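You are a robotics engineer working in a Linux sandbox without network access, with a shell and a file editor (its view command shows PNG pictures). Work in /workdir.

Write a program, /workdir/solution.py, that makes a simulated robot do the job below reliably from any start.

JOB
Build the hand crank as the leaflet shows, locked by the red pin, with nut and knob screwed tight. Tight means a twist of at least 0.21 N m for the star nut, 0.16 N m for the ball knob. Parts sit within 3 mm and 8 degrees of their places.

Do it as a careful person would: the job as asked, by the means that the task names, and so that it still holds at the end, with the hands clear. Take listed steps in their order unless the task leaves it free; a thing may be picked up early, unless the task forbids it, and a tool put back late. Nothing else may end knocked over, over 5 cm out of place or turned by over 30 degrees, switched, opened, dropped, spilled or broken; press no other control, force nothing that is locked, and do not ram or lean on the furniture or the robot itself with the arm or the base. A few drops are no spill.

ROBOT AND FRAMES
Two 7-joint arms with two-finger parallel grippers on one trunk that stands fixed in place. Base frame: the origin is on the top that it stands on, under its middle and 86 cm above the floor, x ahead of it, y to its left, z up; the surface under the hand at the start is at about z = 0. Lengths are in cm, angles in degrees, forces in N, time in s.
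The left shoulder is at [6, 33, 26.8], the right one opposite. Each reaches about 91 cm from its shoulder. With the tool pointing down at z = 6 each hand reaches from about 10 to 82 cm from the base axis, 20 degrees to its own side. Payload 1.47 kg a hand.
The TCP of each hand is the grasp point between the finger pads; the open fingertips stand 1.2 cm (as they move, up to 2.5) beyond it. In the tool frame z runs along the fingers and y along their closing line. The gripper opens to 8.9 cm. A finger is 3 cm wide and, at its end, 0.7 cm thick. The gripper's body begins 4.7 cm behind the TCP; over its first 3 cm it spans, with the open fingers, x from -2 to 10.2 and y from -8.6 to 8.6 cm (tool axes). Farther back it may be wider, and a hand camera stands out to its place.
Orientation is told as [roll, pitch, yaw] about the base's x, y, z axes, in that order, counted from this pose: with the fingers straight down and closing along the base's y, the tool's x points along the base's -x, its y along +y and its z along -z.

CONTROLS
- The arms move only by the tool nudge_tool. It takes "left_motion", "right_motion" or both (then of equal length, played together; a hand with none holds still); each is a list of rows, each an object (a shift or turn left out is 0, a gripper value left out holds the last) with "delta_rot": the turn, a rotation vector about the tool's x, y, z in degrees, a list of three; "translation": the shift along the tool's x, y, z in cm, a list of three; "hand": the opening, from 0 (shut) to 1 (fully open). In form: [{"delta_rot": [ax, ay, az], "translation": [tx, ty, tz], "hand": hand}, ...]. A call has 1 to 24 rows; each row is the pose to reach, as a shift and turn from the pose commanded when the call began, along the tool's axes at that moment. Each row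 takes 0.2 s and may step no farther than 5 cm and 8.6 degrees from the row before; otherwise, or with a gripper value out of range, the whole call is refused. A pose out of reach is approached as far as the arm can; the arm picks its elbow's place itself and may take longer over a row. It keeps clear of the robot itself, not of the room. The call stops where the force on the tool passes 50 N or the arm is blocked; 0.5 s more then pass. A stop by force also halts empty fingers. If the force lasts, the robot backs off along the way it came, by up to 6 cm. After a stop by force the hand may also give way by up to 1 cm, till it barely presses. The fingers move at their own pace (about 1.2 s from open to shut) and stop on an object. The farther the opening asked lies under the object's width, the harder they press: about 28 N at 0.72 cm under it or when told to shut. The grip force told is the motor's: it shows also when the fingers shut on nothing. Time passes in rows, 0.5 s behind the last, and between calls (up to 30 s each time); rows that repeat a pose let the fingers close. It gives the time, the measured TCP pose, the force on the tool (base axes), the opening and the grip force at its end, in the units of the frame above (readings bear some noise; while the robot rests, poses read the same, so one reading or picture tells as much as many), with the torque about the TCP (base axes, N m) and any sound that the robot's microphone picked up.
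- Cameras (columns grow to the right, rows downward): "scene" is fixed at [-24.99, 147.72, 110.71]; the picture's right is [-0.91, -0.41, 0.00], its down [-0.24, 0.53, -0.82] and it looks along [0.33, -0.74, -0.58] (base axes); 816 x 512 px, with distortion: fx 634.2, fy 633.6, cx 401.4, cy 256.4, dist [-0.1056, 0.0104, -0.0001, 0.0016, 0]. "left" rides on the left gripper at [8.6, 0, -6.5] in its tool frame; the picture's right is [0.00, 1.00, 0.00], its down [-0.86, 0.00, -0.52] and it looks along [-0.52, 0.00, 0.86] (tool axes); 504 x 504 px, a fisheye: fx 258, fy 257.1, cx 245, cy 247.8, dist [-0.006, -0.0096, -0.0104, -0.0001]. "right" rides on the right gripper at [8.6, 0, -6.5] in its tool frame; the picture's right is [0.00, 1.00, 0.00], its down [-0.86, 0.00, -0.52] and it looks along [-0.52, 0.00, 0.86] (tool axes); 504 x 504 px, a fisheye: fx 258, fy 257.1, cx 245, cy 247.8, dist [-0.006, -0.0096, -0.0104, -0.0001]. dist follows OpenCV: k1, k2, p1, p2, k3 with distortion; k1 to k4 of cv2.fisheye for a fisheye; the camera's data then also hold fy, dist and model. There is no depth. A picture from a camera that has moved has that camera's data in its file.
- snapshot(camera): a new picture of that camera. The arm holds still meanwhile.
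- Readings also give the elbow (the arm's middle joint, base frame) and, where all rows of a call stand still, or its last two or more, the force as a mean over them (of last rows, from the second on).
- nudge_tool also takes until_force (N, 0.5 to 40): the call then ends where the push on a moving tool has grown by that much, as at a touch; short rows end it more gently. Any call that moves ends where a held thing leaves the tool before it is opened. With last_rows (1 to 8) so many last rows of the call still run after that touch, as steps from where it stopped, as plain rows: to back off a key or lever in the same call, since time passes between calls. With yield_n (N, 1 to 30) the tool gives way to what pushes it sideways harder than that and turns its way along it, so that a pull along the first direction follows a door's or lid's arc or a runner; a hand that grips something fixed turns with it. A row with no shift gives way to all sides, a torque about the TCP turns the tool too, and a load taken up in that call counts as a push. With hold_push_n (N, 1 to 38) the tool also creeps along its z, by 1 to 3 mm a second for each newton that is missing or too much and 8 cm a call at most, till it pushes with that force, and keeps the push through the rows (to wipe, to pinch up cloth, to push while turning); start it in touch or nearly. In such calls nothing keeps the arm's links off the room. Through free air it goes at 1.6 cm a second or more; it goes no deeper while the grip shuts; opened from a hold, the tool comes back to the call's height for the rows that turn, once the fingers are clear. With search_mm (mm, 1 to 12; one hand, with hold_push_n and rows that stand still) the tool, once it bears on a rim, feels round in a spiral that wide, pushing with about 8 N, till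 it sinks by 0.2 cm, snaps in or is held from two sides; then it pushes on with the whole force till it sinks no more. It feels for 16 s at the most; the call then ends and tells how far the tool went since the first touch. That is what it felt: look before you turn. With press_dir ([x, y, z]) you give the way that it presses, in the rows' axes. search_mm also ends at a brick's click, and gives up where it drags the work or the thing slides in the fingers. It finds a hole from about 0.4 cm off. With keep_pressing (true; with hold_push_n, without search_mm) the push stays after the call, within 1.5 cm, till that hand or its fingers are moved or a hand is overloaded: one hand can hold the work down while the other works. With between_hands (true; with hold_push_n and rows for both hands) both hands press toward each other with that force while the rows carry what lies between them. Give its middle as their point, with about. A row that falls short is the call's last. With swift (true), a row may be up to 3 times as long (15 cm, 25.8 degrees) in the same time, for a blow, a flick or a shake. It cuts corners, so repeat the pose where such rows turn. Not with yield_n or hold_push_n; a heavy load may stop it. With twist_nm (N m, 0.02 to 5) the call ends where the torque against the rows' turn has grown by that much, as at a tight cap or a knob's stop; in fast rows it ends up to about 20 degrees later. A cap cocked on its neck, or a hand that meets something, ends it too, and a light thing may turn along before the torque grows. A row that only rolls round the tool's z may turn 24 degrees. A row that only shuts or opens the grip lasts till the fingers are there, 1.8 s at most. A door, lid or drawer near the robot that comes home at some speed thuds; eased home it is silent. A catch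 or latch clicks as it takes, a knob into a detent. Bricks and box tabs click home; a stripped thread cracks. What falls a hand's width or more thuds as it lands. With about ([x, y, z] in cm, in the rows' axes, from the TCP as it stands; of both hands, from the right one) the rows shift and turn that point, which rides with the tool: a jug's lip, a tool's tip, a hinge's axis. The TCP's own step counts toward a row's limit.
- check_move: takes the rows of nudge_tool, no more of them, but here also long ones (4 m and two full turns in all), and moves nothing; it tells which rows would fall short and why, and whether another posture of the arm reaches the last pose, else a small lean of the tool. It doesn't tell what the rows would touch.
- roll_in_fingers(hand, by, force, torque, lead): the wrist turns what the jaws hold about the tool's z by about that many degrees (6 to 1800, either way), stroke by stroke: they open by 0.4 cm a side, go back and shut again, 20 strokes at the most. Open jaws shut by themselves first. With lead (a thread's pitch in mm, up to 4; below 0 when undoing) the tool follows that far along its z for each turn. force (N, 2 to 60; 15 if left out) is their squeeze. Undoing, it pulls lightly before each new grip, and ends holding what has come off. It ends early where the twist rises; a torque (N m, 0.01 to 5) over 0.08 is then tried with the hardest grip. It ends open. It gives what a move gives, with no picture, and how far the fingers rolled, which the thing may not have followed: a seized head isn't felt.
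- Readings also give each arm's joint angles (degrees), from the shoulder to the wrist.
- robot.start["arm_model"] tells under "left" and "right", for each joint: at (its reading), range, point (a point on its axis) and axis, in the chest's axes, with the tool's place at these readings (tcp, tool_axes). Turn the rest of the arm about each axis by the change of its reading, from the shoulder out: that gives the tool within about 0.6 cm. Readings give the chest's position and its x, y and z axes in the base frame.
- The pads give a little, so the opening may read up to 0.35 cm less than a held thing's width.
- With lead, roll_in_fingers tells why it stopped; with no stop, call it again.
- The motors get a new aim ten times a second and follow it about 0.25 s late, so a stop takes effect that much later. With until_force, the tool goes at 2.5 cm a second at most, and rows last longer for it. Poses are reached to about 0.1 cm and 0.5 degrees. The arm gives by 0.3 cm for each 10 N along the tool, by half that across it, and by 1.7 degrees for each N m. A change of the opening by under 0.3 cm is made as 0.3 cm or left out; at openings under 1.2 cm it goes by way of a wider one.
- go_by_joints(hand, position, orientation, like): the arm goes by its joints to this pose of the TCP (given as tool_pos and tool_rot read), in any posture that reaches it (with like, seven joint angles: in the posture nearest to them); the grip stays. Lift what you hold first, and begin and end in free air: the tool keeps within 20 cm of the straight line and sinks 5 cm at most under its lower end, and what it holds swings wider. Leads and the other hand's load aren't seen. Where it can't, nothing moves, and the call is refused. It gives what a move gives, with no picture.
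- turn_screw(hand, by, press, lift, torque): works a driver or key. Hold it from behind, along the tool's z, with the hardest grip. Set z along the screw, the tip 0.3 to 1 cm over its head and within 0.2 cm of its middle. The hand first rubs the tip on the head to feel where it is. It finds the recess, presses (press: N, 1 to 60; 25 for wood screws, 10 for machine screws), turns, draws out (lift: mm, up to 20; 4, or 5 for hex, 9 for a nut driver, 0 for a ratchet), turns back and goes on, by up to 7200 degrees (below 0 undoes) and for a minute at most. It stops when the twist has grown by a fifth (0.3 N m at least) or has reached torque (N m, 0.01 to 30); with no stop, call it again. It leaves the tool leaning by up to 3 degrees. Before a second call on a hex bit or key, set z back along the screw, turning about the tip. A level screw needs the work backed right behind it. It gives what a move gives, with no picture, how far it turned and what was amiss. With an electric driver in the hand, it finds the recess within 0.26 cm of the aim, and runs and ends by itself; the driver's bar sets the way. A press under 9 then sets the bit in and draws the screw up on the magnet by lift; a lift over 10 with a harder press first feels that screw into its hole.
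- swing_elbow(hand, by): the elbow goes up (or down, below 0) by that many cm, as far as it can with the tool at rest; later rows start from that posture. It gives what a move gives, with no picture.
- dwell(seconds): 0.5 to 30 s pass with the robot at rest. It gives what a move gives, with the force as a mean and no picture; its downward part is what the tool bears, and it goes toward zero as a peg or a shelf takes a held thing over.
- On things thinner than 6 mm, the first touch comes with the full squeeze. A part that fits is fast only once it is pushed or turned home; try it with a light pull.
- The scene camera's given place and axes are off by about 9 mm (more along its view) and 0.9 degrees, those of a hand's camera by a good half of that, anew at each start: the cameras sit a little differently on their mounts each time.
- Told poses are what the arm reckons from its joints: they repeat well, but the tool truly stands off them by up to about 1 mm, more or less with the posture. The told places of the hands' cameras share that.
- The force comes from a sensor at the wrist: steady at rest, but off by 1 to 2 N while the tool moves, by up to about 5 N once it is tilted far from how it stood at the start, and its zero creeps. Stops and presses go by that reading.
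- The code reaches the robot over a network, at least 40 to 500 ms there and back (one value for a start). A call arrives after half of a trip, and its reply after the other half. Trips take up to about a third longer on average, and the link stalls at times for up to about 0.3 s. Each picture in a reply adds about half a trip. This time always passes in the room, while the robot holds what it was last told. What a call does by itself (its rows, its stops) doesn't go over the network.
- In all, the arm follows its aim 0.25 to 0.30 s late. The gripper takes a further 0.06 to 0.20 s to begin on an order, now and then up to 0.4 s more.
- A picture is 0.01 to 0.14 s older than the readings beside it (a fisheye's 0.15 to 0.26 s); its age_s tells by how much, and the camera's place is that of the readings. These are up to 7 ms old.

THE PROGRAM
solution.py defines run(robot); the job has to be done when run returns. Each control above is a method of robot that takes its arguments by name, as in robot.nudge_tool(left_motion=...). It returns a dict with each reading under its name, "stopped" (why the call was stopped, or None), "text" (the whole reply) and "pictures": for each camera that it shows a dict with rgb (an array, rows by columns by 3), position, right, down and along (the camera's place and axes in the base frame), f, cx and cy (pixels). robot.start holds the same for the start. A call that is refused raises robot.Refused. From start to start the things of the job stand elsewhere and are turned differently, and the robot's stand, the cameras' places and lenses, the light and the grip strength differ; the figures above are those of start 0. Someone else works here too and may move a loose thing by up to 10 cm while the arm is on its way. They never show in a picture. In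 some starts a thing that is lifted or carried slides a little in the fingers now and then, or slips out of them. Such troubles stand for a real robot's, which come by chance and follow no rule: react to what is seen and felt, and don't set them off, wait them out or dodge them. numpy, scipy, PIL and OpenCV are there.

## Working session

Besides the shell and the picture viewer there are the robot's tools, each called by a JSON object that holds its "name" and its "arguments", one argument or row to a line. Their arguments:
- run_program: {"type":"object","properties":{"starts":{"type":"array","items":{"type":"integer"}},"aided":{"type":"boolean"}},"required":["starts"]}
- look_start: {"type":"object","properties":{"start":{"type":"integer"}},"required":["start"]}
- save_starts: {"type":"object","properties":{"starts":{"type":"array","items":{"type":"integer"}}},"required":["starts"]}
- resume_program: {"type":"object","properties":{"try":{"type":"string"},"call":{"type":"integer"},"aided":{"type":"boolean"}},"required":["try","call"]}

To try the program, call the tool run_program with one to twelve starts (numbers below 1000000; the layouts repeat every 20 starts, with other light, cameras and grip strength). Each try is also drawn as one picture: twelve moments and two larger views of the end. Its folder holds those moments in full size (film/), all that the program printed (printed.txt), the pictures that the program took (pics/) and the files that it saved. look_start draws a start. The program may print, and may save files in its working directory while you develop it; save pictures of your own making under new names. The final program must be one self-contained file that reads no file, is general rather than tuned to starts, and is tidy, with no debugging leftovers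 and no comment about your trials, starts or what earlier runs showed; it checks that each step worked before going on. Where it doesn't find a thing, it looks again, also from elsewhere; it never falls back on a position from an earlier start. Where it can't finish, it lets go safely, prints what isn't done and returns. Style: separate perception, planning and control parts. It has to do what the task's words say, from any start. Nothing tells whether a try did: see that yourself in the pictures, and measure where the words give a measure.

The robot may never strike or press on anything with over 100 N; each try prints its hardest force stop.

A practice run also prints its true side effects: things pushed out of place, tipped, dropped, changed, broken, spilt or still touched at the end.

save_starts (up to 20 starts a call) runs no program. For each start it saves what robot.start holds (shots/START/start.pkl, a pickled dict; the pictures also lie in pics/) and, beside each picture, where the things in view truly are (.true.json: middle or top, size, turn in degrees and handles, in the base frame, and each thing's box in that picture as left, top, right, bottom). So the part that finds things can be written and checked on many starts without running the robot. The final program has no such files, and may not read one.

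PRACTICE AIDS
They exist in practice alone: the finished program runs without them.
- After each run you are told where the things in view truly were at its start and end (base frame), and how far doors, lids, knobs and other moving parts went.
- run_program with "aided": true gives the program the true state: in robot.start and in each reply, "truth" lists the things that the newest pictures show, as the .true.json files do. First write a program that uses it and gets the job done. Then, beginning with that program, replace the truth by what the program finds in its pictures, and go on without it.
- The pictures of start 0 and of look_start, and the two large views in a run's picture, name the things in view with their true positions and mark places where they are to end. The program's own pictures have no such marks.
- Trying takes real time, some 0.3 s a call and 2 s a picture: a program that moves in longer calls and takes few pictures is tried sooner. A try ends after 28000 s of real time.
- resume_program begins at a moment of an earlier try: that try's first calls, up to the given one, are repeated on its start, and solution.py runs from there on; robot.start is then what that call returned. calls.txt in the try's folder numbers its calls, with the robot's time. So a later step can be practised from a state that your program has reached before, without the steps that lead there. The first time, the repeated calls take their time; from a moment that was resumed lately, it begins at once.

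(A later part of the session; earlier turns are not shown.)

```bash
cd /workdir; ls runs/053_start15; tail -80 runs/053_start15/dbg.txt | cut -c1-220; echo; cat runs/053_start15/printed.txt | tail -30
```

```text
calls.txt
dbg.txt
film
film.png
log.pkl
pics
printed.txt
solution.py
1633 transfer ball knob lean 77 at [-1.05 -0.   -0.45] goal t66 grasp [49.02 18.01  6.29] y-162 l42 release y-94 l14 checks 2 
1669 confirm ball knob False 0.38/0.38 [49.45 18.66  4.25] t116.2 y-169.2 TRUE d[53.25  4.26  2.45] t68 y105.0 
1669 TROUBLE it is no longer where it was [49.03 17.99 10.46] 5.35 
1672 ===== ball knob pic 151
1682 track_mount True [36.25 20.99  8.07] t0.0 y-90.6 TRUE d[-0.05 -0.11 -0.03] t0 y-90.0 
1682 track_arm True [36.3  20.16  9.88] t3.5 y-90.4 TRUE d[ 0.   -0.04 -0.02] t3 y-90.0 
1682 inspect ball knob False 0.00/0.18 False 
1714 track_mount True [36.26 20.99  8.07] t0.0 y-90.6 TRUE d[-0.04 -0.11 -0.03] t0 y-90.0 
1714 _find ball knob 2 0.56 [49.4  18.55  3.96] t0.0 y-0.0 TRUE d[53.2   4.15  2.16] t68 y105.0 
1714 _find ball knob 3 0.61 [49.09 18.77  4.72] t163.0 y-105.0 TRUE d[52.89  4.37  2.92] t68 y105.0 (16s)
1714 drag ball knob None 
1714 transfer ball knob lean 125 at [-0.61 -0.01 -0.38] goal t110 grasp [48.3  18.3   6.48] y-134 l41 release y-116 l31 checks 6 
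1757 confirm ball knob False 0.46/0.46 [49.09 18.77  4.72] t163.0 y-105.0 TRUE d[52.89  4.37  2.92] t68 y105.0 
1757 TROUBLE it is no longer where it was [48.27 18.33 11.14] 5.35 
1760 ===== ball knob pic 162
1768 track_mount True [36.25 21.    8.07] t0.0 y-90.6 TRUE d[-0.05 -0.1  -0.03] t0 y-90.0 
1768 track_arm True [36.31 20.17  9.87] t3.5 y-90.5 TRUE d[ 0.01 -0.03 -0.03] t3 y-90.0 
1768 inspect ball knob False 0.00/0.19 False 
1801 track_mount True [36.26 20.99  8.07] t0.0 y-90.6 TRUE d[-0.04 -0.11 -0.03] t0 y-90.0 
1801 _find ball knob 2 0.38 [49.23 18.78  4.48] t0.0 y-0.0 TRUE d[53.03  4.38  2.68] t68 y105.0 
1801 _find ball knob 3 0.60 [49.96 18.31  3.41] t60.1 y0.1 TRUE d[53.76  3.91  1.61] t68 y105.0 (15s)
1801 drag ball knob None 
1801 transfer ball knob lean 70 at [ 0.    0.   -0.45] goal t60 grasp [49.77 18.31  5.42] y0 l10 release y-90 l10 checks 2 
1838 confirm ball knob True 0.57/0.57 [50.23 17.95  3.39] t54.9 y-0.2 TRUE d[54.03  3.55  1.59] t68 y105.0 
1843 TROUBLE the fingers met something beside it [49.85 17.99  8.7 ] 5.35 
1846 ===== ball knob pic 173
1861 track_mount True [36.27 20.99  8.07] t0.0 y-90.5 TRUE d[-0.03 -0.11 -0.03] t0 y-90.0 
1861 track_arm True [36.31 20.15  9.88] t3.4 y-90.5 TRUE d[ 0.01 -0.05 -0.02] t3 y-90.0 
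1861 inspect ball knob False 0.01/0.21 False 
1893 track_mount True [36.27 20.99  8.07] t0.0 y-90.5 TRUE d[-0.03 -0.11 -0.03] t0 y-90.0 
1893 _find ball knob 2 0.55 [49.43 18.57  3.96] t0.0 y-0.0 TRUE d[53.23  4.17  2.16] t68 y105.0 
1893 _find ball knob 3 0.68 [49.52 18.66  4.22] t115.2 y-169.1 TRUE d[53.32  4.26  2.42] t68 y105.0 (15s)
1893 drag ball knob None 
1893 transfer ball knob lean 76 at [ 0.   -0.   -0.45] goal t66 grasp [48.26 17.92  5.6 ] y-163 l42 release y-95 l15 checks 2 
1929 confirm ball knob False 0.37/0.37 [49.52 18.66  4.22] t115.2 y-169.1 TRUE d[53.32  4.26  2.42] t68 y105.0 
1929 TROUBLE it is no longer where it was [48.21 17.88 10.46] 5.35 
1932 ===== ball knob pic 184
1943 track_mount True [36.3  21.02  8.07] t0.0 y-90.5 TRUE d[-0.   -0.08 -0.03] t0 y-90.0 
1943 track_arm True [36.34 20.2   9.91] t3.1 y-90.5 TRUE d[ 0.04 -0.    0.01] t3 y-90.0 
1943 inspect ball knob False 0.00/0.19 False 
1977 track_mount True [36.28 21.    8.07] t0.0 y-90.5 TRUE d[-0.02 -0.1  -0.03] t0 y-90.0 
1977 _find ball knob 2 0.53 [49.38 18.63  3.99] t0.0 y-0.0 TRUE d[53.18  4.23  2.19] t68 y105.0 
1977 _find ball knob 3 0.67 [49.43 18.74  4.35] t113.0 y-170.2 TRUE d[53.23  4.34  2.55] t68 y105.0 (13s)
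1977 drag ball knob None 
1977 transfer ball knob lean 84 at [ 0.   -0.   -0.45] goal t66 grasp [48.26 19.04  5.93] y-176 l33 release y-86 l20 checks 2 
2011 confirm ball knob False 0.41/0.41 [49.43 18.74  4.35] t113.0 y-170.2 TRUE d[53.23  4.34  2.55] t68 y105.0 
2011 TROUBLE it is no longer where it was [48.23 19.09 10.55] 5.35 
2014 ===== ball knob pic 195
2024 track_mount True [36.27 21.02  8.07] t0.0 y-90.6 TRUE d[-0.03 -0.08 -0.03] t0 y-90.0 
2024 track_arm True [36.32 20.19  9.9 ] t3.1 y-90.4 TRUE d[ 0.02 -0.01 -0.  ] t3 y-90.0 
2024 inspect ball knob False 0.00/0.21 False 
2053 track_mount True [36.27 21.    8.07] t0.0 y-90.5 TRUE d[-0.03 -0.1  -0.03] t0 y-90.0 
2053 _find ball knob 2 0.38 [49.27 18.81  4.6 ] t0.0 y-0.0 TRUE d[53.07  4.41  2.8 ] t68 y105.0 
2053 _find ball knob 3 0.67 [49.43 18.72  4.37] t114.5 y-170.0 TRUE d[53.23  4.32  2.57] t68 y105.0 (15s)
2053 drag ball knob None 
2053 transfer ball knob lean 75 at [-1.05 -0.   -0.45] goal t66 grasp [48.98 18.07  6.41] y-164 l42 release y-96 l16 checks 2 
2088 confirm ball knob False 0.39/0.39 [49.43 18.72  4.37] t114.5 y-170.0 TRUE d[53.23  4.32  2.57] t68 y105.0 
2088 TROUBLE it is no longer where it was [48.96 18.07 10.54] 5.42 
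2092 ===== ball knob pic 206
2102 track_mount True [36.28 21.01  8.07] t0.0 y-90.6 TRUE d[-0.02 -0.09 -0.03] t0 y-90.0 
2102 track_arm True [36.32 20.17  9.87] t3.4 y-90.4 TRUE d[ 0.02 -0.03 -0.03] t3 y-90.0 
2102 inspect ball knob False 0.00/0.21 False 
2135 track_mount True [36.28 21.    8.07] t0.0 y-90.5 TRUE d[-0.02 -0.1  -0.03] t0 y-90.0 
2135 _find ball knob 2 0.57 [49.39 18.6   3.99] t0.0 y-0.0 TRUE d[53.19  4.2   2.19] t68 y105.0 
2135 _find ball knob 3 0.62 [49.63 18.62  3.95] t160.6 y-154.2 TRUE d[53.43  4.22  2.15] t68 y105.0 (15s)
2135 drag ball knob None 
2135 transfer ball knob lean 111 at [-0.8   0.03 -0.24] goal t110 grasp [48.79 17.74  5.78] y-140 l50 release y-87 l9 checks 2 
2174 confirm ball knob False 0.45/0.45 [49.63 18.62  3.95] t160.6 y-154.2 TRUE d[53.43  4.22  2.15] t68 y105.0 
2174 TROUBLE it is no longer where it was [48.78 17.71 10.08] 5.42 
2178 ===== ball knob pic 217
2187 track_mount True [36.29 21.02  8.07] t0.0 y-90.5 TRUE d[-0.01 -0.08 -0.03] t0 y-90.0 
2187 track_arm True [36.32 20.17  9.9 ] t3.2 y-90.4 TRUE d[ 0.02 -0.03 -0.  ] t3 y-90.0 
2187 inspect ball knob False 0.00/0.19 False 
2218 track_mount True [36.28 20.98  8.07] t0.0 y-90.5 TRUE d[-0.02 -0.12 -0.03] t0 y-90.0 
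2218 _find ball knob 2 0.35 [49.3  -0.08  4.37] t0.0 y-0.0 TRUE d[ 53.1  -14.48   2.57] t68 y105.0 
2218 _find ball knob 3 0.67 [49.44 18.7   4.36] t114.0 y-170.2 TRUE d[53.24  4.3   2.56] t68 y105.0 (15s)
2218 drag ball knob None 
2218 transfer ball knob lean 75 at [ 0.    0.   -0.45] goal t66 grasp [48.17 17.98  5.75] y-164 l42 release y-95 l15 checks 2 
2254 confirm ball knob False 0.36/0.36 [49.44 18.7   4.36] t114.0 y-170.2 TRUE d[53.24  4.3   2.56] t68 y105.0 
2254 TROUBLE it is no longer where it was [48.14 17.95 10.51] 5.42 

crank arm: dropped
crank arm: it is no longer where it was
red pin: dropped
ball knob: dropped
ball knob: it is no longer where it was
ball knob: it is no longer where it was
ball knob: it is no longer where it was
ball knob: it is no longer where it was
ball knob: the fingers met something beside it
ball knob: it is no longer where it was
ball knob: it is no longer where it was
ball knob: the fingers met something beside it
ball knob: it is no longer where it was
ball knob: it is no longer where it was
ball knob: it is no longer where it was
ball knob: it is no longer where it was
ball knob: it is no longer where it was
Stopped: the ball knob could not be fitted
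Not fitted: ball knob
```

View /workdir/runs/053_start15/film.png

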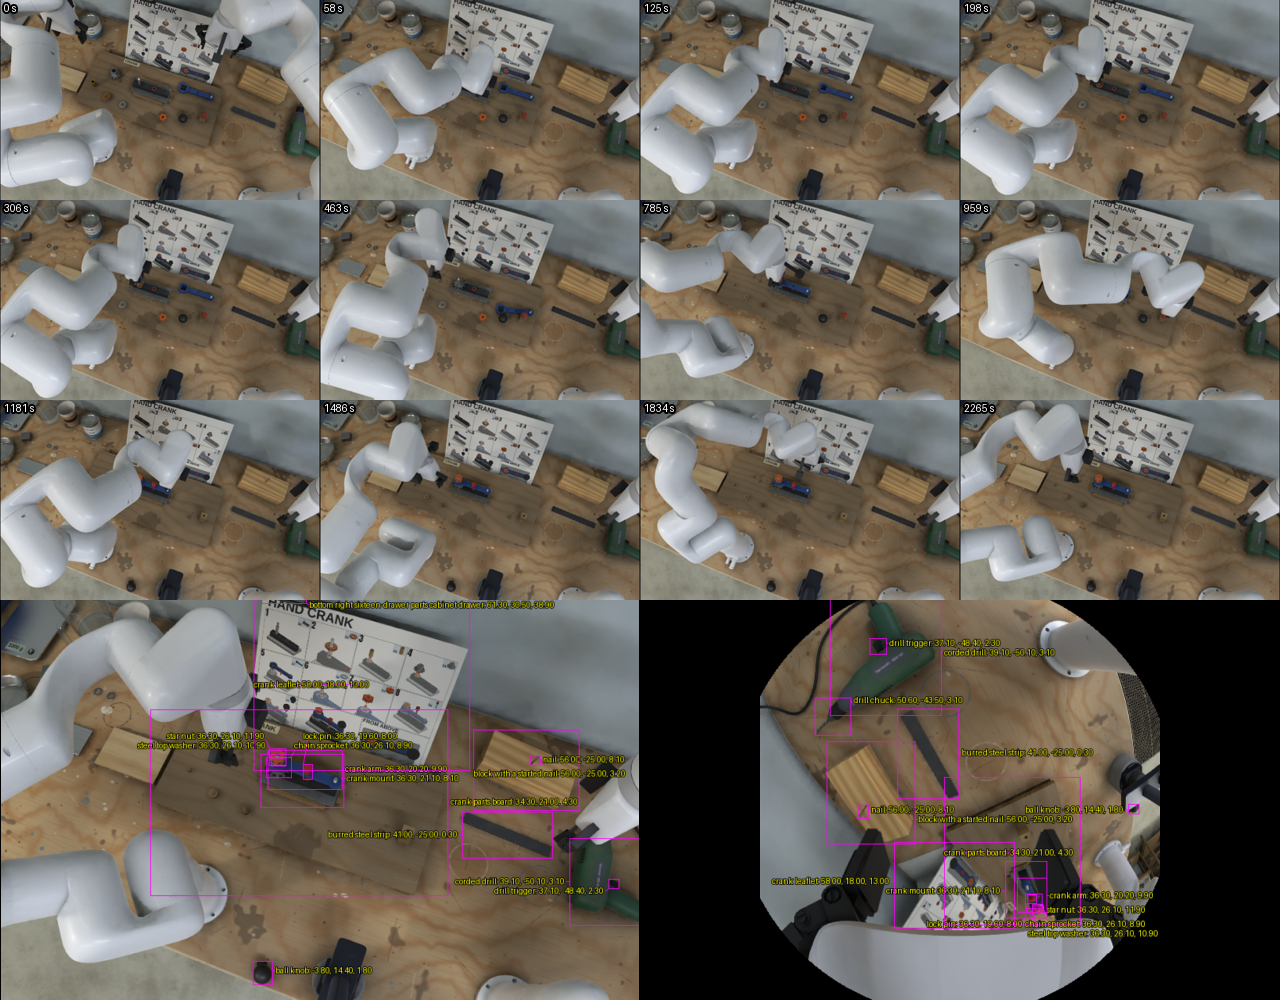

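```bash
cd /workdir; cat dev/src/a_head.py dev/src/b_parts.py
```

```text
"""Builds the hand crank on its mount with the left arm.

Lengths are in cm, angles in degrees, forces in N and torques in N m.
"""
import functools
import itertools
import math
from dataclasses import dataclass

import cv2
import numpy as np
from scipy.optimize import least_squares
from scipy.spatial.transform import Rotation


class Trouble(Exception):
    """A step did not work; the message says how."""


class Slipped(Trouble):
    """The held part left the fingers."""


# =============================================================================
# Geometry
# =============================================================================

EX, EY, UP = np.eye(3)


def turn(vector):
    """The rotation matrix of a rotation vector in degrees."""
    return Rotation.from_rotvec(np.asarray(vector, float), degrees=True).as_matrix()


def turn_vector(matrix):
    return Rotation.from_matrix(matrix).as_rotvec(degrees=True)


def unit(vectors):
    vectors = np.asarray(vectors, float)
    return vectors / (np.linalg.norm(vectors, axis=-1, keepdims=True) + 1e-12)


def flat(vector):
    return np.array([vector[0], vector[1], 0.0])


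def bearing(vector):
    return math.degrees(math.atan2(vector[1], vector[0]))


def wrap(angle, period=360.0):
    return (angle + period / 2) % period - period / 2


def angle_between(a, b):
    return math.degrees(math.acos(np.clip(unit(a) @ unit(b), -1, 1)))


def align(a, b):
    """The smallest rotation that takes direction a to direction b."""
    return turn(unit(np.cross(a, b)) * angle_between(a, b))


class Pose:
    """A place p with axes R (as columns)."""

    def __init__(self, p=(0, 0, 0), R=np.eye(3)):
        self.p, self.R = np.array(p, float), np.array(R, float)

    @staticmethod
    def upright(p, yaw=0.0):
        return Pose(p, turn(UP * yaw))

    def __matmul__(self, other):
        return Pose(self.p + self.R @ other.p, self.R @ other.R)

    def inverse(self):
        return Pose(-self.R.T @ self.p, self.R.T)

    def at(self, points):
        return np.asarray(points, float) @ self.R.T + self.p

    def shifted(self, offset):
        return Pose(self.p + offset, self.R)

    def at_height(self, z):
        return Pose([self.p[0], self.p[1], z], self.R)

    def turned(self, vector, pivot=None):
        pivot = self.p if pivot is None else pivot
        return Pose(pivot + turn(vector) @ (self.p - pivot), turn(vector) @ self.R)

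    @property
    def axis(self):
        return self.R[:, 2]

    @property
    def yaw(self):
        return bearing(self.R[:, 0])

    @property
    def tilt(self):
        return angle_between(self.axis, UP)


# =============================================================================
# The kit. A part's frame lies at the middle of its foot, with z up its bore.
# The x axis of the mount points from the spindle to the red hole, and that of
# the crank arm from the hub to the stud.
# =============================================================================

BOARD_THICKNESS = 3.3
BOARD_CORNERS = (-25.0, -15.5), (35.0, 11.5)            # in the mount's frame
PLATE_CORNERS = (-3.5, -3.5), (13.5, 3.5)
PLATE_TOP, BAR_TOP = 0.8, 3.3                           # over the mount's foot
SHOULDER_TOP, SPINDLE_TOP = 7.65, 9.6
PIN_RADIUS, STUD_RADIUS = 6.5, 12.5                     # from the spindle
SPROCKET_SHOULDER, ARM_TOP, STUD_TOP = 1.9, 1.2, 2.5    # over the part's foot
SPROCKET_HUB, SHANK = 1.8, 5.15                         # radius of that hub, length of the pin's shank
THREAD_PITCH = 0.125

BORE, MAIN, METAL, DARK = range(4)                      # what a layer of a solid is made of


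def rosette(radii, count, x=0.0):
    """An outline that runs through the radii count times round."""
    radii = np.tile(radii, count)
    angles = np.linspace(0, 2 * np.pi, len(radii), endpoint=False)
    return np.stack([x + radii * np.cos(angles), radii * np.sin(angles)], 1)


def disc(radius, x=0.0):
    return rosette([radius], 72, x)


def oblong(first, last, width, corner=0.05):
    rim = disc(corner)
    return rim + np.where(rim >= 0, [last - corner, width / 2 - corner], [first + corner, corner - width / 2])


class Solid:
    """A shape built of upright layers (outline, bottom, top, stuff) and at most one ball (height, radius).

    It is kept as voxels, as samples of its sharp edges and as samples of its curved walls.
    """

    CELL, SPACING, PROBE, BEVEL = 0.06, 0.12, 0.11, 0.03

    def __init__(self, *layers, ball=None):
        body = layers + tuple(self._slices(*ball) if ball else ())
        corners = np.vstack([np.c_[outline, np.full(len(outline), z)] for outline, *zs, _ in body for z in zs])
        self.low = corners.min(0) - 0.3
        self.cells = np.zeros(((corners.max(0) + 0.3 - self.low) / self.CELL).astype(int), np.uint8)
        for outline, bottom, top, stuff in body:
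            mask = np.zeros(self.cells.shape[:2], np.uint8)
            cv2.fillPoly(mask, [np.int32(((outline - self.low[:2]) / self.CELL - 0.5)[:, ::-1] * 16)], 1, shift=4)
            first, last = np.round((np.array([bottom, top]) - self.low[2]) / self.CELL).astype(int)
            self.cells[mask > 0, first:last] = stuff
        levels = sorted({z for _, *zs, _ in layers for z in zs})
        self.edges = np.vstack([self._edges(layer, z) for layer in layers for z in levels
                                if layer[1] <= z <= layer[2]])
        walls = [self._wall(layer) for layer in layers] + ([self._dome(*ball)] if ball else [])
        self.walls = np.vstack([wall[np.abs(wall[:, 1]).max(1) < 1 - 1e-9] for wall in walls])
        self.cores = {stuff: (np.random.default_rng(0).choice(np.argwhere(self.cells == stuff), 60) + 0.5)
                      * self.CELL + self.low for stuff in {layer[3] for layer in layers} - {BORE}}
        self.bulk = {stuff: math.sqrt((self.cells == stuff).sum()) for stuff in self.cores}
        self.centre = (np.argwhere(self.cells == MAIN).mean(0) + 0.5) * self.CELL + self.low
        tops = np.argwhere((self.cells[::6, ::6, :-1] != BORE) & (self.cells[::6, ::6, 1:] == BORE))
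        outside = np.vstack([rows[:, 0] for rows in [self.edges] + walls]
                            + [(tops * [6, 6, 1] + [0.5, 0.5, 1]) * self.CELL + self.low])
        self.skin = outside[np.unique(np.round(outside / 0.4), axis=0, return_index=True)[1]]
        self.reach = np.linalg.norm(self.skin - self.centre, axis=1).max()

    def stuff(self, points):
        index = np.clip(((points - self.low) / self.CELL).astype(int), 0, np.array(self.cells.shape) - 1)
        return self.cells[index[..., 0], index[..., 1], index[..., 2]]

    def _slices(self, height, radius):
        for z in np.arange(self.CELL / 2 - radius, radius, self.CELL):
            yield disc(math.sqrt(radius ** 2 - z ** 2)), height + z - self.CELL / 2, height + z + self.CELL / 2, MAIN

    def _trace(self, layer, z, spacing):
        """Evenly spaced points of a layer's outline, with their tangents and outward normals."""
        loop = np.vstack([layer[0], layer[0][:1]])
        run = np.r_[0, np.cumsum(np.linalg.norm(np.diff(loop, axis=0), axis=1))]
        count = max(int(run[-1] / spacing), 60)
        marks = (np.arange(count) + 0.3) * run[-1] / count
        points, ahead, behind = (np.stack([np.interp(marks + lead, run, column, period=run[-1]) for column in loop.T]
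                                          + [np.full(len(marks), z)], 1) for lead in (0, 0.04, -0.04))
        tangents = unit(ahead - behind)
        return points, tangents, np.cross(tangents, UP) * (-1 if layer[3] == BORE else 1)

    def _edges(self, layer, z):
        """Rows of (point, tangent, way out) where the solid has a convex edge or changes its colour."""
        points, tangents, normals = self._trace(layer, z, self.SPACING)
        ways = np.array([side * normals + lift * UP for side in (-1, 1) for lift in (-1, 1)])
        around = self.stuff(points + ways * self.PROBE)
        filled = (around != BORE).sum(0)
        mixed = around.max(0) != np.where(around == BORE, 255, around).min(0)
        keep = ((filled == 1) & (around[:2].max(0) != BORE)) | (mixed & (filled > 1) & (filled < 4))
        out = unit((ways * (around == BORE)[..., None]).sum(0))
        return np.stack([points - out * self.BEVEL * (filled == 1)[:, None], tangents, out], 1)[keep]

    def _wall(self, layer):
        """Rows of (point, normal) on the open sides of a layer."""
        points, _, normals = self._trace(layer, 0.0, self.SPACING * 0.8)
        heights = np.arange(layer[1] + 0.1, layer[2] - 0.05, self.SPACING * 1.5)
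        points, normals = np.vstack([points + UP * z for z in heights]), np.tile(normals, (len(heights), 1))
        keep = ((self.stuff(points + normals * self.PROBE) == BORE)
                & (self.stuff(points - normals * self.PROBE) != BORE))
        return np.stack([points, normals], 1)[keep]

    def _dome(self, height, radius):
        index = np.arange(1500)
        z, angle = 1 - (index + 0.5) / 750, index * 2.39996
        normals = np.stack([np.sqrt(1 - z * z) * np.cos(angle), np.sqrt(1 - z * z) * np.sin(angle), z], 1)
        points = UP * height + normals * radius
        return np.stack([points, normals], 1)[self.stuff(points + normals * self.PROBE) == BORE]

    def contours(self, eye):
        """Rows of (point, tangent, way out) of the edges and outlines that an eye may see."""
        points, normals = self.walls[:, 0], self.walls[:, 1]
        sight = unit(points - eye)
        limb = np.abs((sight * normals).sum(1)) < 0.06
        limbs = np.stack([points, unit(np.cross(normals, sight)), normals], 1)[limb]
        back = unit(eye - self.edges[:, 0])
        facing = np.maximum((back * self.edges[:, 2])[:, :2].sum(1), back[:, 2] * self.edges[:, 2, 2]) > -0.03
        edges = self.edges[facing]
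        edges[:, 2, 2] = np.copysign(edges[:, 2, 2], back[facing, 2])
        return np.vstack([edges, limbs])


def inside(points, things):
    """Which points lie within any of the things (solid, pose)."""
    taken = np.zeros(points.shape[:-1], bool)
    for solid, pose in things:
        taken |= solid.stuff(pose.inverse().at(points)) != BORE
    return taken


def tube(outer, inner, height):
    return Solid((disc(outer), 0, height, MAIN), (disc(inner), 0, height, BORE))


def peg(radius, top, step=0.0):
    """The peg over which a part stands on the board; that for a washer has a step that raises it."""
    return Solid((disc(radius), 0, top, MAIN), *[(disc(0.95), -step, 0, MAIN)] * (step > 0))


@dataclass(frozen=True, eq=False)
class Part:
    name: str
    solid: Solid
    colour: str
    spots: tuple            # (x, z) at which a patch of that colour may be centred
    patch: float            # radius of such a patch
    width: float = 0.0      # between the fingers
    grip: float = 0.0       # height at which it is gripped
    depth: float = 0.0      # how far the fingertips reach past that
    period: float = 0.0     # it looks and grips the same after this turn; 0 if it is round
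    fallen: tuple = ()      # (roll, pitch) at which it may lie after a fall
    stand: Solid = None     # what holds it on the board at first, in its own frame
    raised: float = 0.0     # how far that holds it over the board
    sure: float = 0.55      # a fit to the pictures as good as this counts as having seen it
    seat: float = 0.0       # its height over the mount's foot when it sits on the spindle
    entry: float = 0.0      # how far over its seat it first meets the work
    rim: float = 0.0        # how far over its seat lies the last rim on which it may land
    slack: float = 0.3      # a touch this far over its seat counts as arrived
    pressed: bool = False   # it may have to be pressed home
    thread: float = 0.0     # how far over its seat its thread takes
    twist: float = 0.0      # torque that it is screwed to


MOUNT = Part(
    "mount",
    Solid((oblong(-3.5, 13.5, 7.0, 0.6), 0, PLATE_TOP, METAL), (oblong(-3.0, 13.0, 2.5), PLATE_TOP, BAR_TOP, DARK),
          (disc(0.6), BAR_TOP, SHOULDER_TOP, METAL), (disc(0.4), SHOULDER_TOP, SPINDLE_TOP, METAL),
          (disc(0.85, PIN_RADIUS), BAR_TOP - 0.3, BAR_TOP, MAIN), (disc(0.35, PIN_RADIUS), 1.2, BAR_TOP, BORE)),
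    "red", ((PIN_RADIUS, BAR_TOP),), 0.85, period=360.0,
    stand=Solid((oblong(-1.8, 11.8, 9.3), 0, 0.6, MAIN), (oblong(-4.65, 14.65, 4.6), 0, 0.6, MAIN),
                (oblong(-3.7, 13.7, 7.4), 0, 0.6, BORE)))
BRONZE = Part(
    "bronze washer", tube(1.7, 0.63, 0.4), "bronze", ((0, 0.3),), 1.7,
    width=3.4, grip=0.2, depth=0.4, fallen=((0, 20), (0, 75)), stand=peg(0.5, 0.4, 0.8), raised=0.8, sure=0.7,
    seat=3.3, entry=6.3, rim=4.35)
BUSHING = Part(
    "brass bushing", tube(0.9, 0.6, 3.8), "brass", ((0, 1.9),), 1.2,
    width=1.8, grip=2.7, depth=0.7, fallen=((0, 90), (0, 60)), stand=peg(0.45, 0.5),
    seat=3.7, entry=5.9, rim=3.95, pressed=True)
SPROCKET = Part(
    "sprocket",
    Solid((disc(SPROCKET_HUB), 0, SPROCKET_SHOULDER, MAIN),
          (rosette([2.05, 2.06, 2.08, 2.13, 2.2, 2.35] + [2.72] * 9 + [2.35, 2.2, 2.13, 2.08, 2.06], 12),
           0.85, 1.15, MAIN),
          (oblong(-1.2, 1.2, 2.4, 0.1), SPROCKET_SHOULDER, 3.7, MAIN), (disc(0.9), 0, 3.7, BORE)),
    "grey", ((0, 1.5),), 2.3, width=2.4, grip=2.8, depth=0.7, period=90.0,
    fallen=((0, 15), (0, 47), (0, 120), (0, 180)), stand=peg(0.68, 0.5), sure=0.43,
    seat=3.7, entry=5.9, rim=3.85, pressed=True)
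ARM = Part(
    "crank arm",
    Solid((oblong(0, STUD_RADIUS, 1.9), 0, ARM_TOP, MAIN), (disc(2.18), 0, 1.75, MAIN),
          (disc(1.3, STUD_RADIUS), 0, ARM_TOP, MAIN), (disc(0.4, STUD_RADIUS), ARM_TOP, STUD_TOP, METAL),
          (oblong(-1.23, 1.23, 2.46), 0, 1.75, BORE), (disc(0.325, PIN_RADIUS), 0, ARM_TOP, BORE)),
    "blue", tuple((x, 0.8) for x in np.arange(-1.5, 13, 1.5)), 1.2,
    width=4.4, grip=0.9, depth=0.75, period=360.0, fallen=((0, -15), (0, 15), (90, 4), (-90, 4), (180, -3)),
    seat=5.6, entry=4.0, rim=1.85, pressed=True)
STEEL = Part(
    "steel washer", tube(1.5, 0.625, 0.3), "grey", ((0, 0.2),), 1.5,
    width=3.0, grip=0.15, depth=0.2, fallen=((0, 20), (0, 75)), stand=peg(0.5, 0.4, 0.8), raised=0.8, sure=0.7,
    seat=7.5, entry=2.1, rim=0.15, slack=0.08)
NUT = Part(
    "star nut",
    Solid((disc(0.9), 0, 0.6, MAIN), (rosette([1.7, 1.66, 1.5, 1.38, 1.33, 1.38, 1.5, 1.66], 6), 0.6, 1.6, MAIN),
          (disc(0.42), 0, 1.6, BORE)),
    "orange", ((0, 1.1),), 1.5, width=3.12, grip=1.1, depth=0.7, period=60.0, fallen=((0, 46), (0, 90), (0, 180)),
    seat=7.8, entry=1.8, rim=1.2, thread=0.7, twist=0.34)
PIN = Part(
    "red pin", Solid((disc(0.3), 0, SHANK, METAL), (disc(0.88), SHANK, 6.75, MAIN)), "red", ((0, 6.0),), 0.95,
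    width=1.8, grip=6.0, depth=0.6, fallen=((0, 85), (0, 180)),
    stand=Solid((oblong(-1.1, 1.1, 2.2), -0.2, 4.8, MAIN), (disc(0.4), 0, 4.8, BORE)), raised=0.2,
    entry=SHANK, rim=1.9, pressed=True)
KNOB = Part(
    "ball knob", Solid((disc(1.1), 0, 1.0, MAIN), (disc(0.42), 0, 0.4, BORE), ball=(2.25, 1.9)),
    "black", ((0, 2.25),), 1.9, width=3.8, grip=2.25, depth=1.25, fallen=((0, 66), (0, 110), (0, 150)),
    entry=1.3, rim=1.1, thread=0.75, twist=0.27)

LEAFLET_ORDER = (BRONZE, BUSHING, SPROCKET, ARM, STEEL, NUT, PIN, KNOB)


def seat_pose(part, poses):
    """Where a part is to sit, given the poses of the mount and of the parts that are on it."""
    mount = poses[MOUNT]
    if part is KNOB:
        return poses[ARM] @ Pose([STUD_RADIUS, 0, ARM_TOP])
    if part is PIN:
        return Pose(poses[ARM].at([PIN_RADIUS, 0, ARM_TOP]) - UP * SHANK, mount.R)
    boss = wrap(poses[SPROCKET].yaw - mount.yaw, SPROCKET.period) if part is ARM else 0.0
    return mount @ Pose.upright(UP * part.seat, boss)


def floor_under(points, mount):
    """The height of the mount's plate, else of the board, else of the bench under the points."""
    local = mount.inverse().at(points)[..., :2]
    on_plate, on_board = box_distance(local, *PLATE_CORNERS) < -0.3, box_distance(local, *BOARD_CORNERS) < 0
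    return mount.p[2] + np.select([on_plate, on_board], [PLATE_TOP, 0.0], -BOARD_THICKNESS)


def clearance(points, mount):
    """How far the lowest of the points stays over that floor."""
    return (points[..., 2] - floor_under(points, mount)).min(-1)


def room_behind(points, mount):
    """How far the points stay before the leaflet, which leans behind the board, and the cabinet over it."""
    _, back, height = np.moveaxis(mount.inverse().at(points), -1, 0)
    return (np.where(height < 28, 13.0 + 0.5 * height, 16.5) - back).min(-1)


# The gripper, in the tool's frame.

FULL_GAP, FINGER_WIDTH = 8.9, 3.0
FINGERS_DOWN = np.diag([-1.0, 1.0, -1.0])
WRIST = np.array([0.0, 0.0, -28.0])
BODY_CORNERS = np.array([[x, y * side, z] for side in (-1, 1) for x, y, z in (
    (-3.7, 6, -4.7), (3.7, 6, -4.7), (-2, 8.6, -4.7), (10.4, 2.5, -4.7), (10.4, 2.5, -12),
    (-5, 5, -17), (5, 5, -17), (-6, 6, -34), (6, 6, -34))])


def tool_axes(yaw):
    return turn(UP * yaw) @ FINGERS_DOWN


def tool_yaw(axes):
    return bearing(axes[:, 1]) - 90.0


def finger_length(gap):
    """How far the fingertips stand beyond the TCP at this opening."""
    return math.sqrt(5.5 ** 2 - (gap / 2 - 0.9) ** 2) - 3.0


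def finger_corners(gap):
    return np.array([[x * FINGER_WIDTH, side * (gap / 2 + y), finger_length(gap)]
                     for x in (-0.5, 0.5) for side in (-1, 1) for y in (0, 0.7)])


def box_distance(points, low, high):
    beyond = np.maximum(np.subtract(low, points), np.subtract(points, high))
    return np.linalg.norm(np.maximum(beyond, 0), axis=-1) + np.minimum(beyond.max(-1), 0)


def finger_distance(points, gap, tip_width=FINGER_WIDTH):
    """How far points lie from the fingers, which grow wider and thicker towards the palm."""
    x, y, back = np.abs(points[..., 0]), np.abs(points[..., 1]) - gap / 2, finger_length(gap) - points[..., 2]
    half_width, thickness = np.clip(0.9 + 0.25 * back, tip_width / 2, 1.7), np.clip(0.3 + 0.55 * back, 0.7, 4.4)
    beyond = np.stack([x - half_width, np.maximum(-y, (y - thickness) * 0.88), np.maximum(-back, back - 11)], -1)
    return np.linalg.norm(np.maximum(beyond, 0), axis=-1) + np.minimum(beyond.max(-1), 0)


def palm_distance(points):
    return box_distance(points, [-3.7, -6.0, -30.0], [3.7, 6.0, -4.7])


def camera_distance(points):
    return box_distance(points, [0.0, -2.5, -12.0], [10.4, 2.5, -4.7])
```

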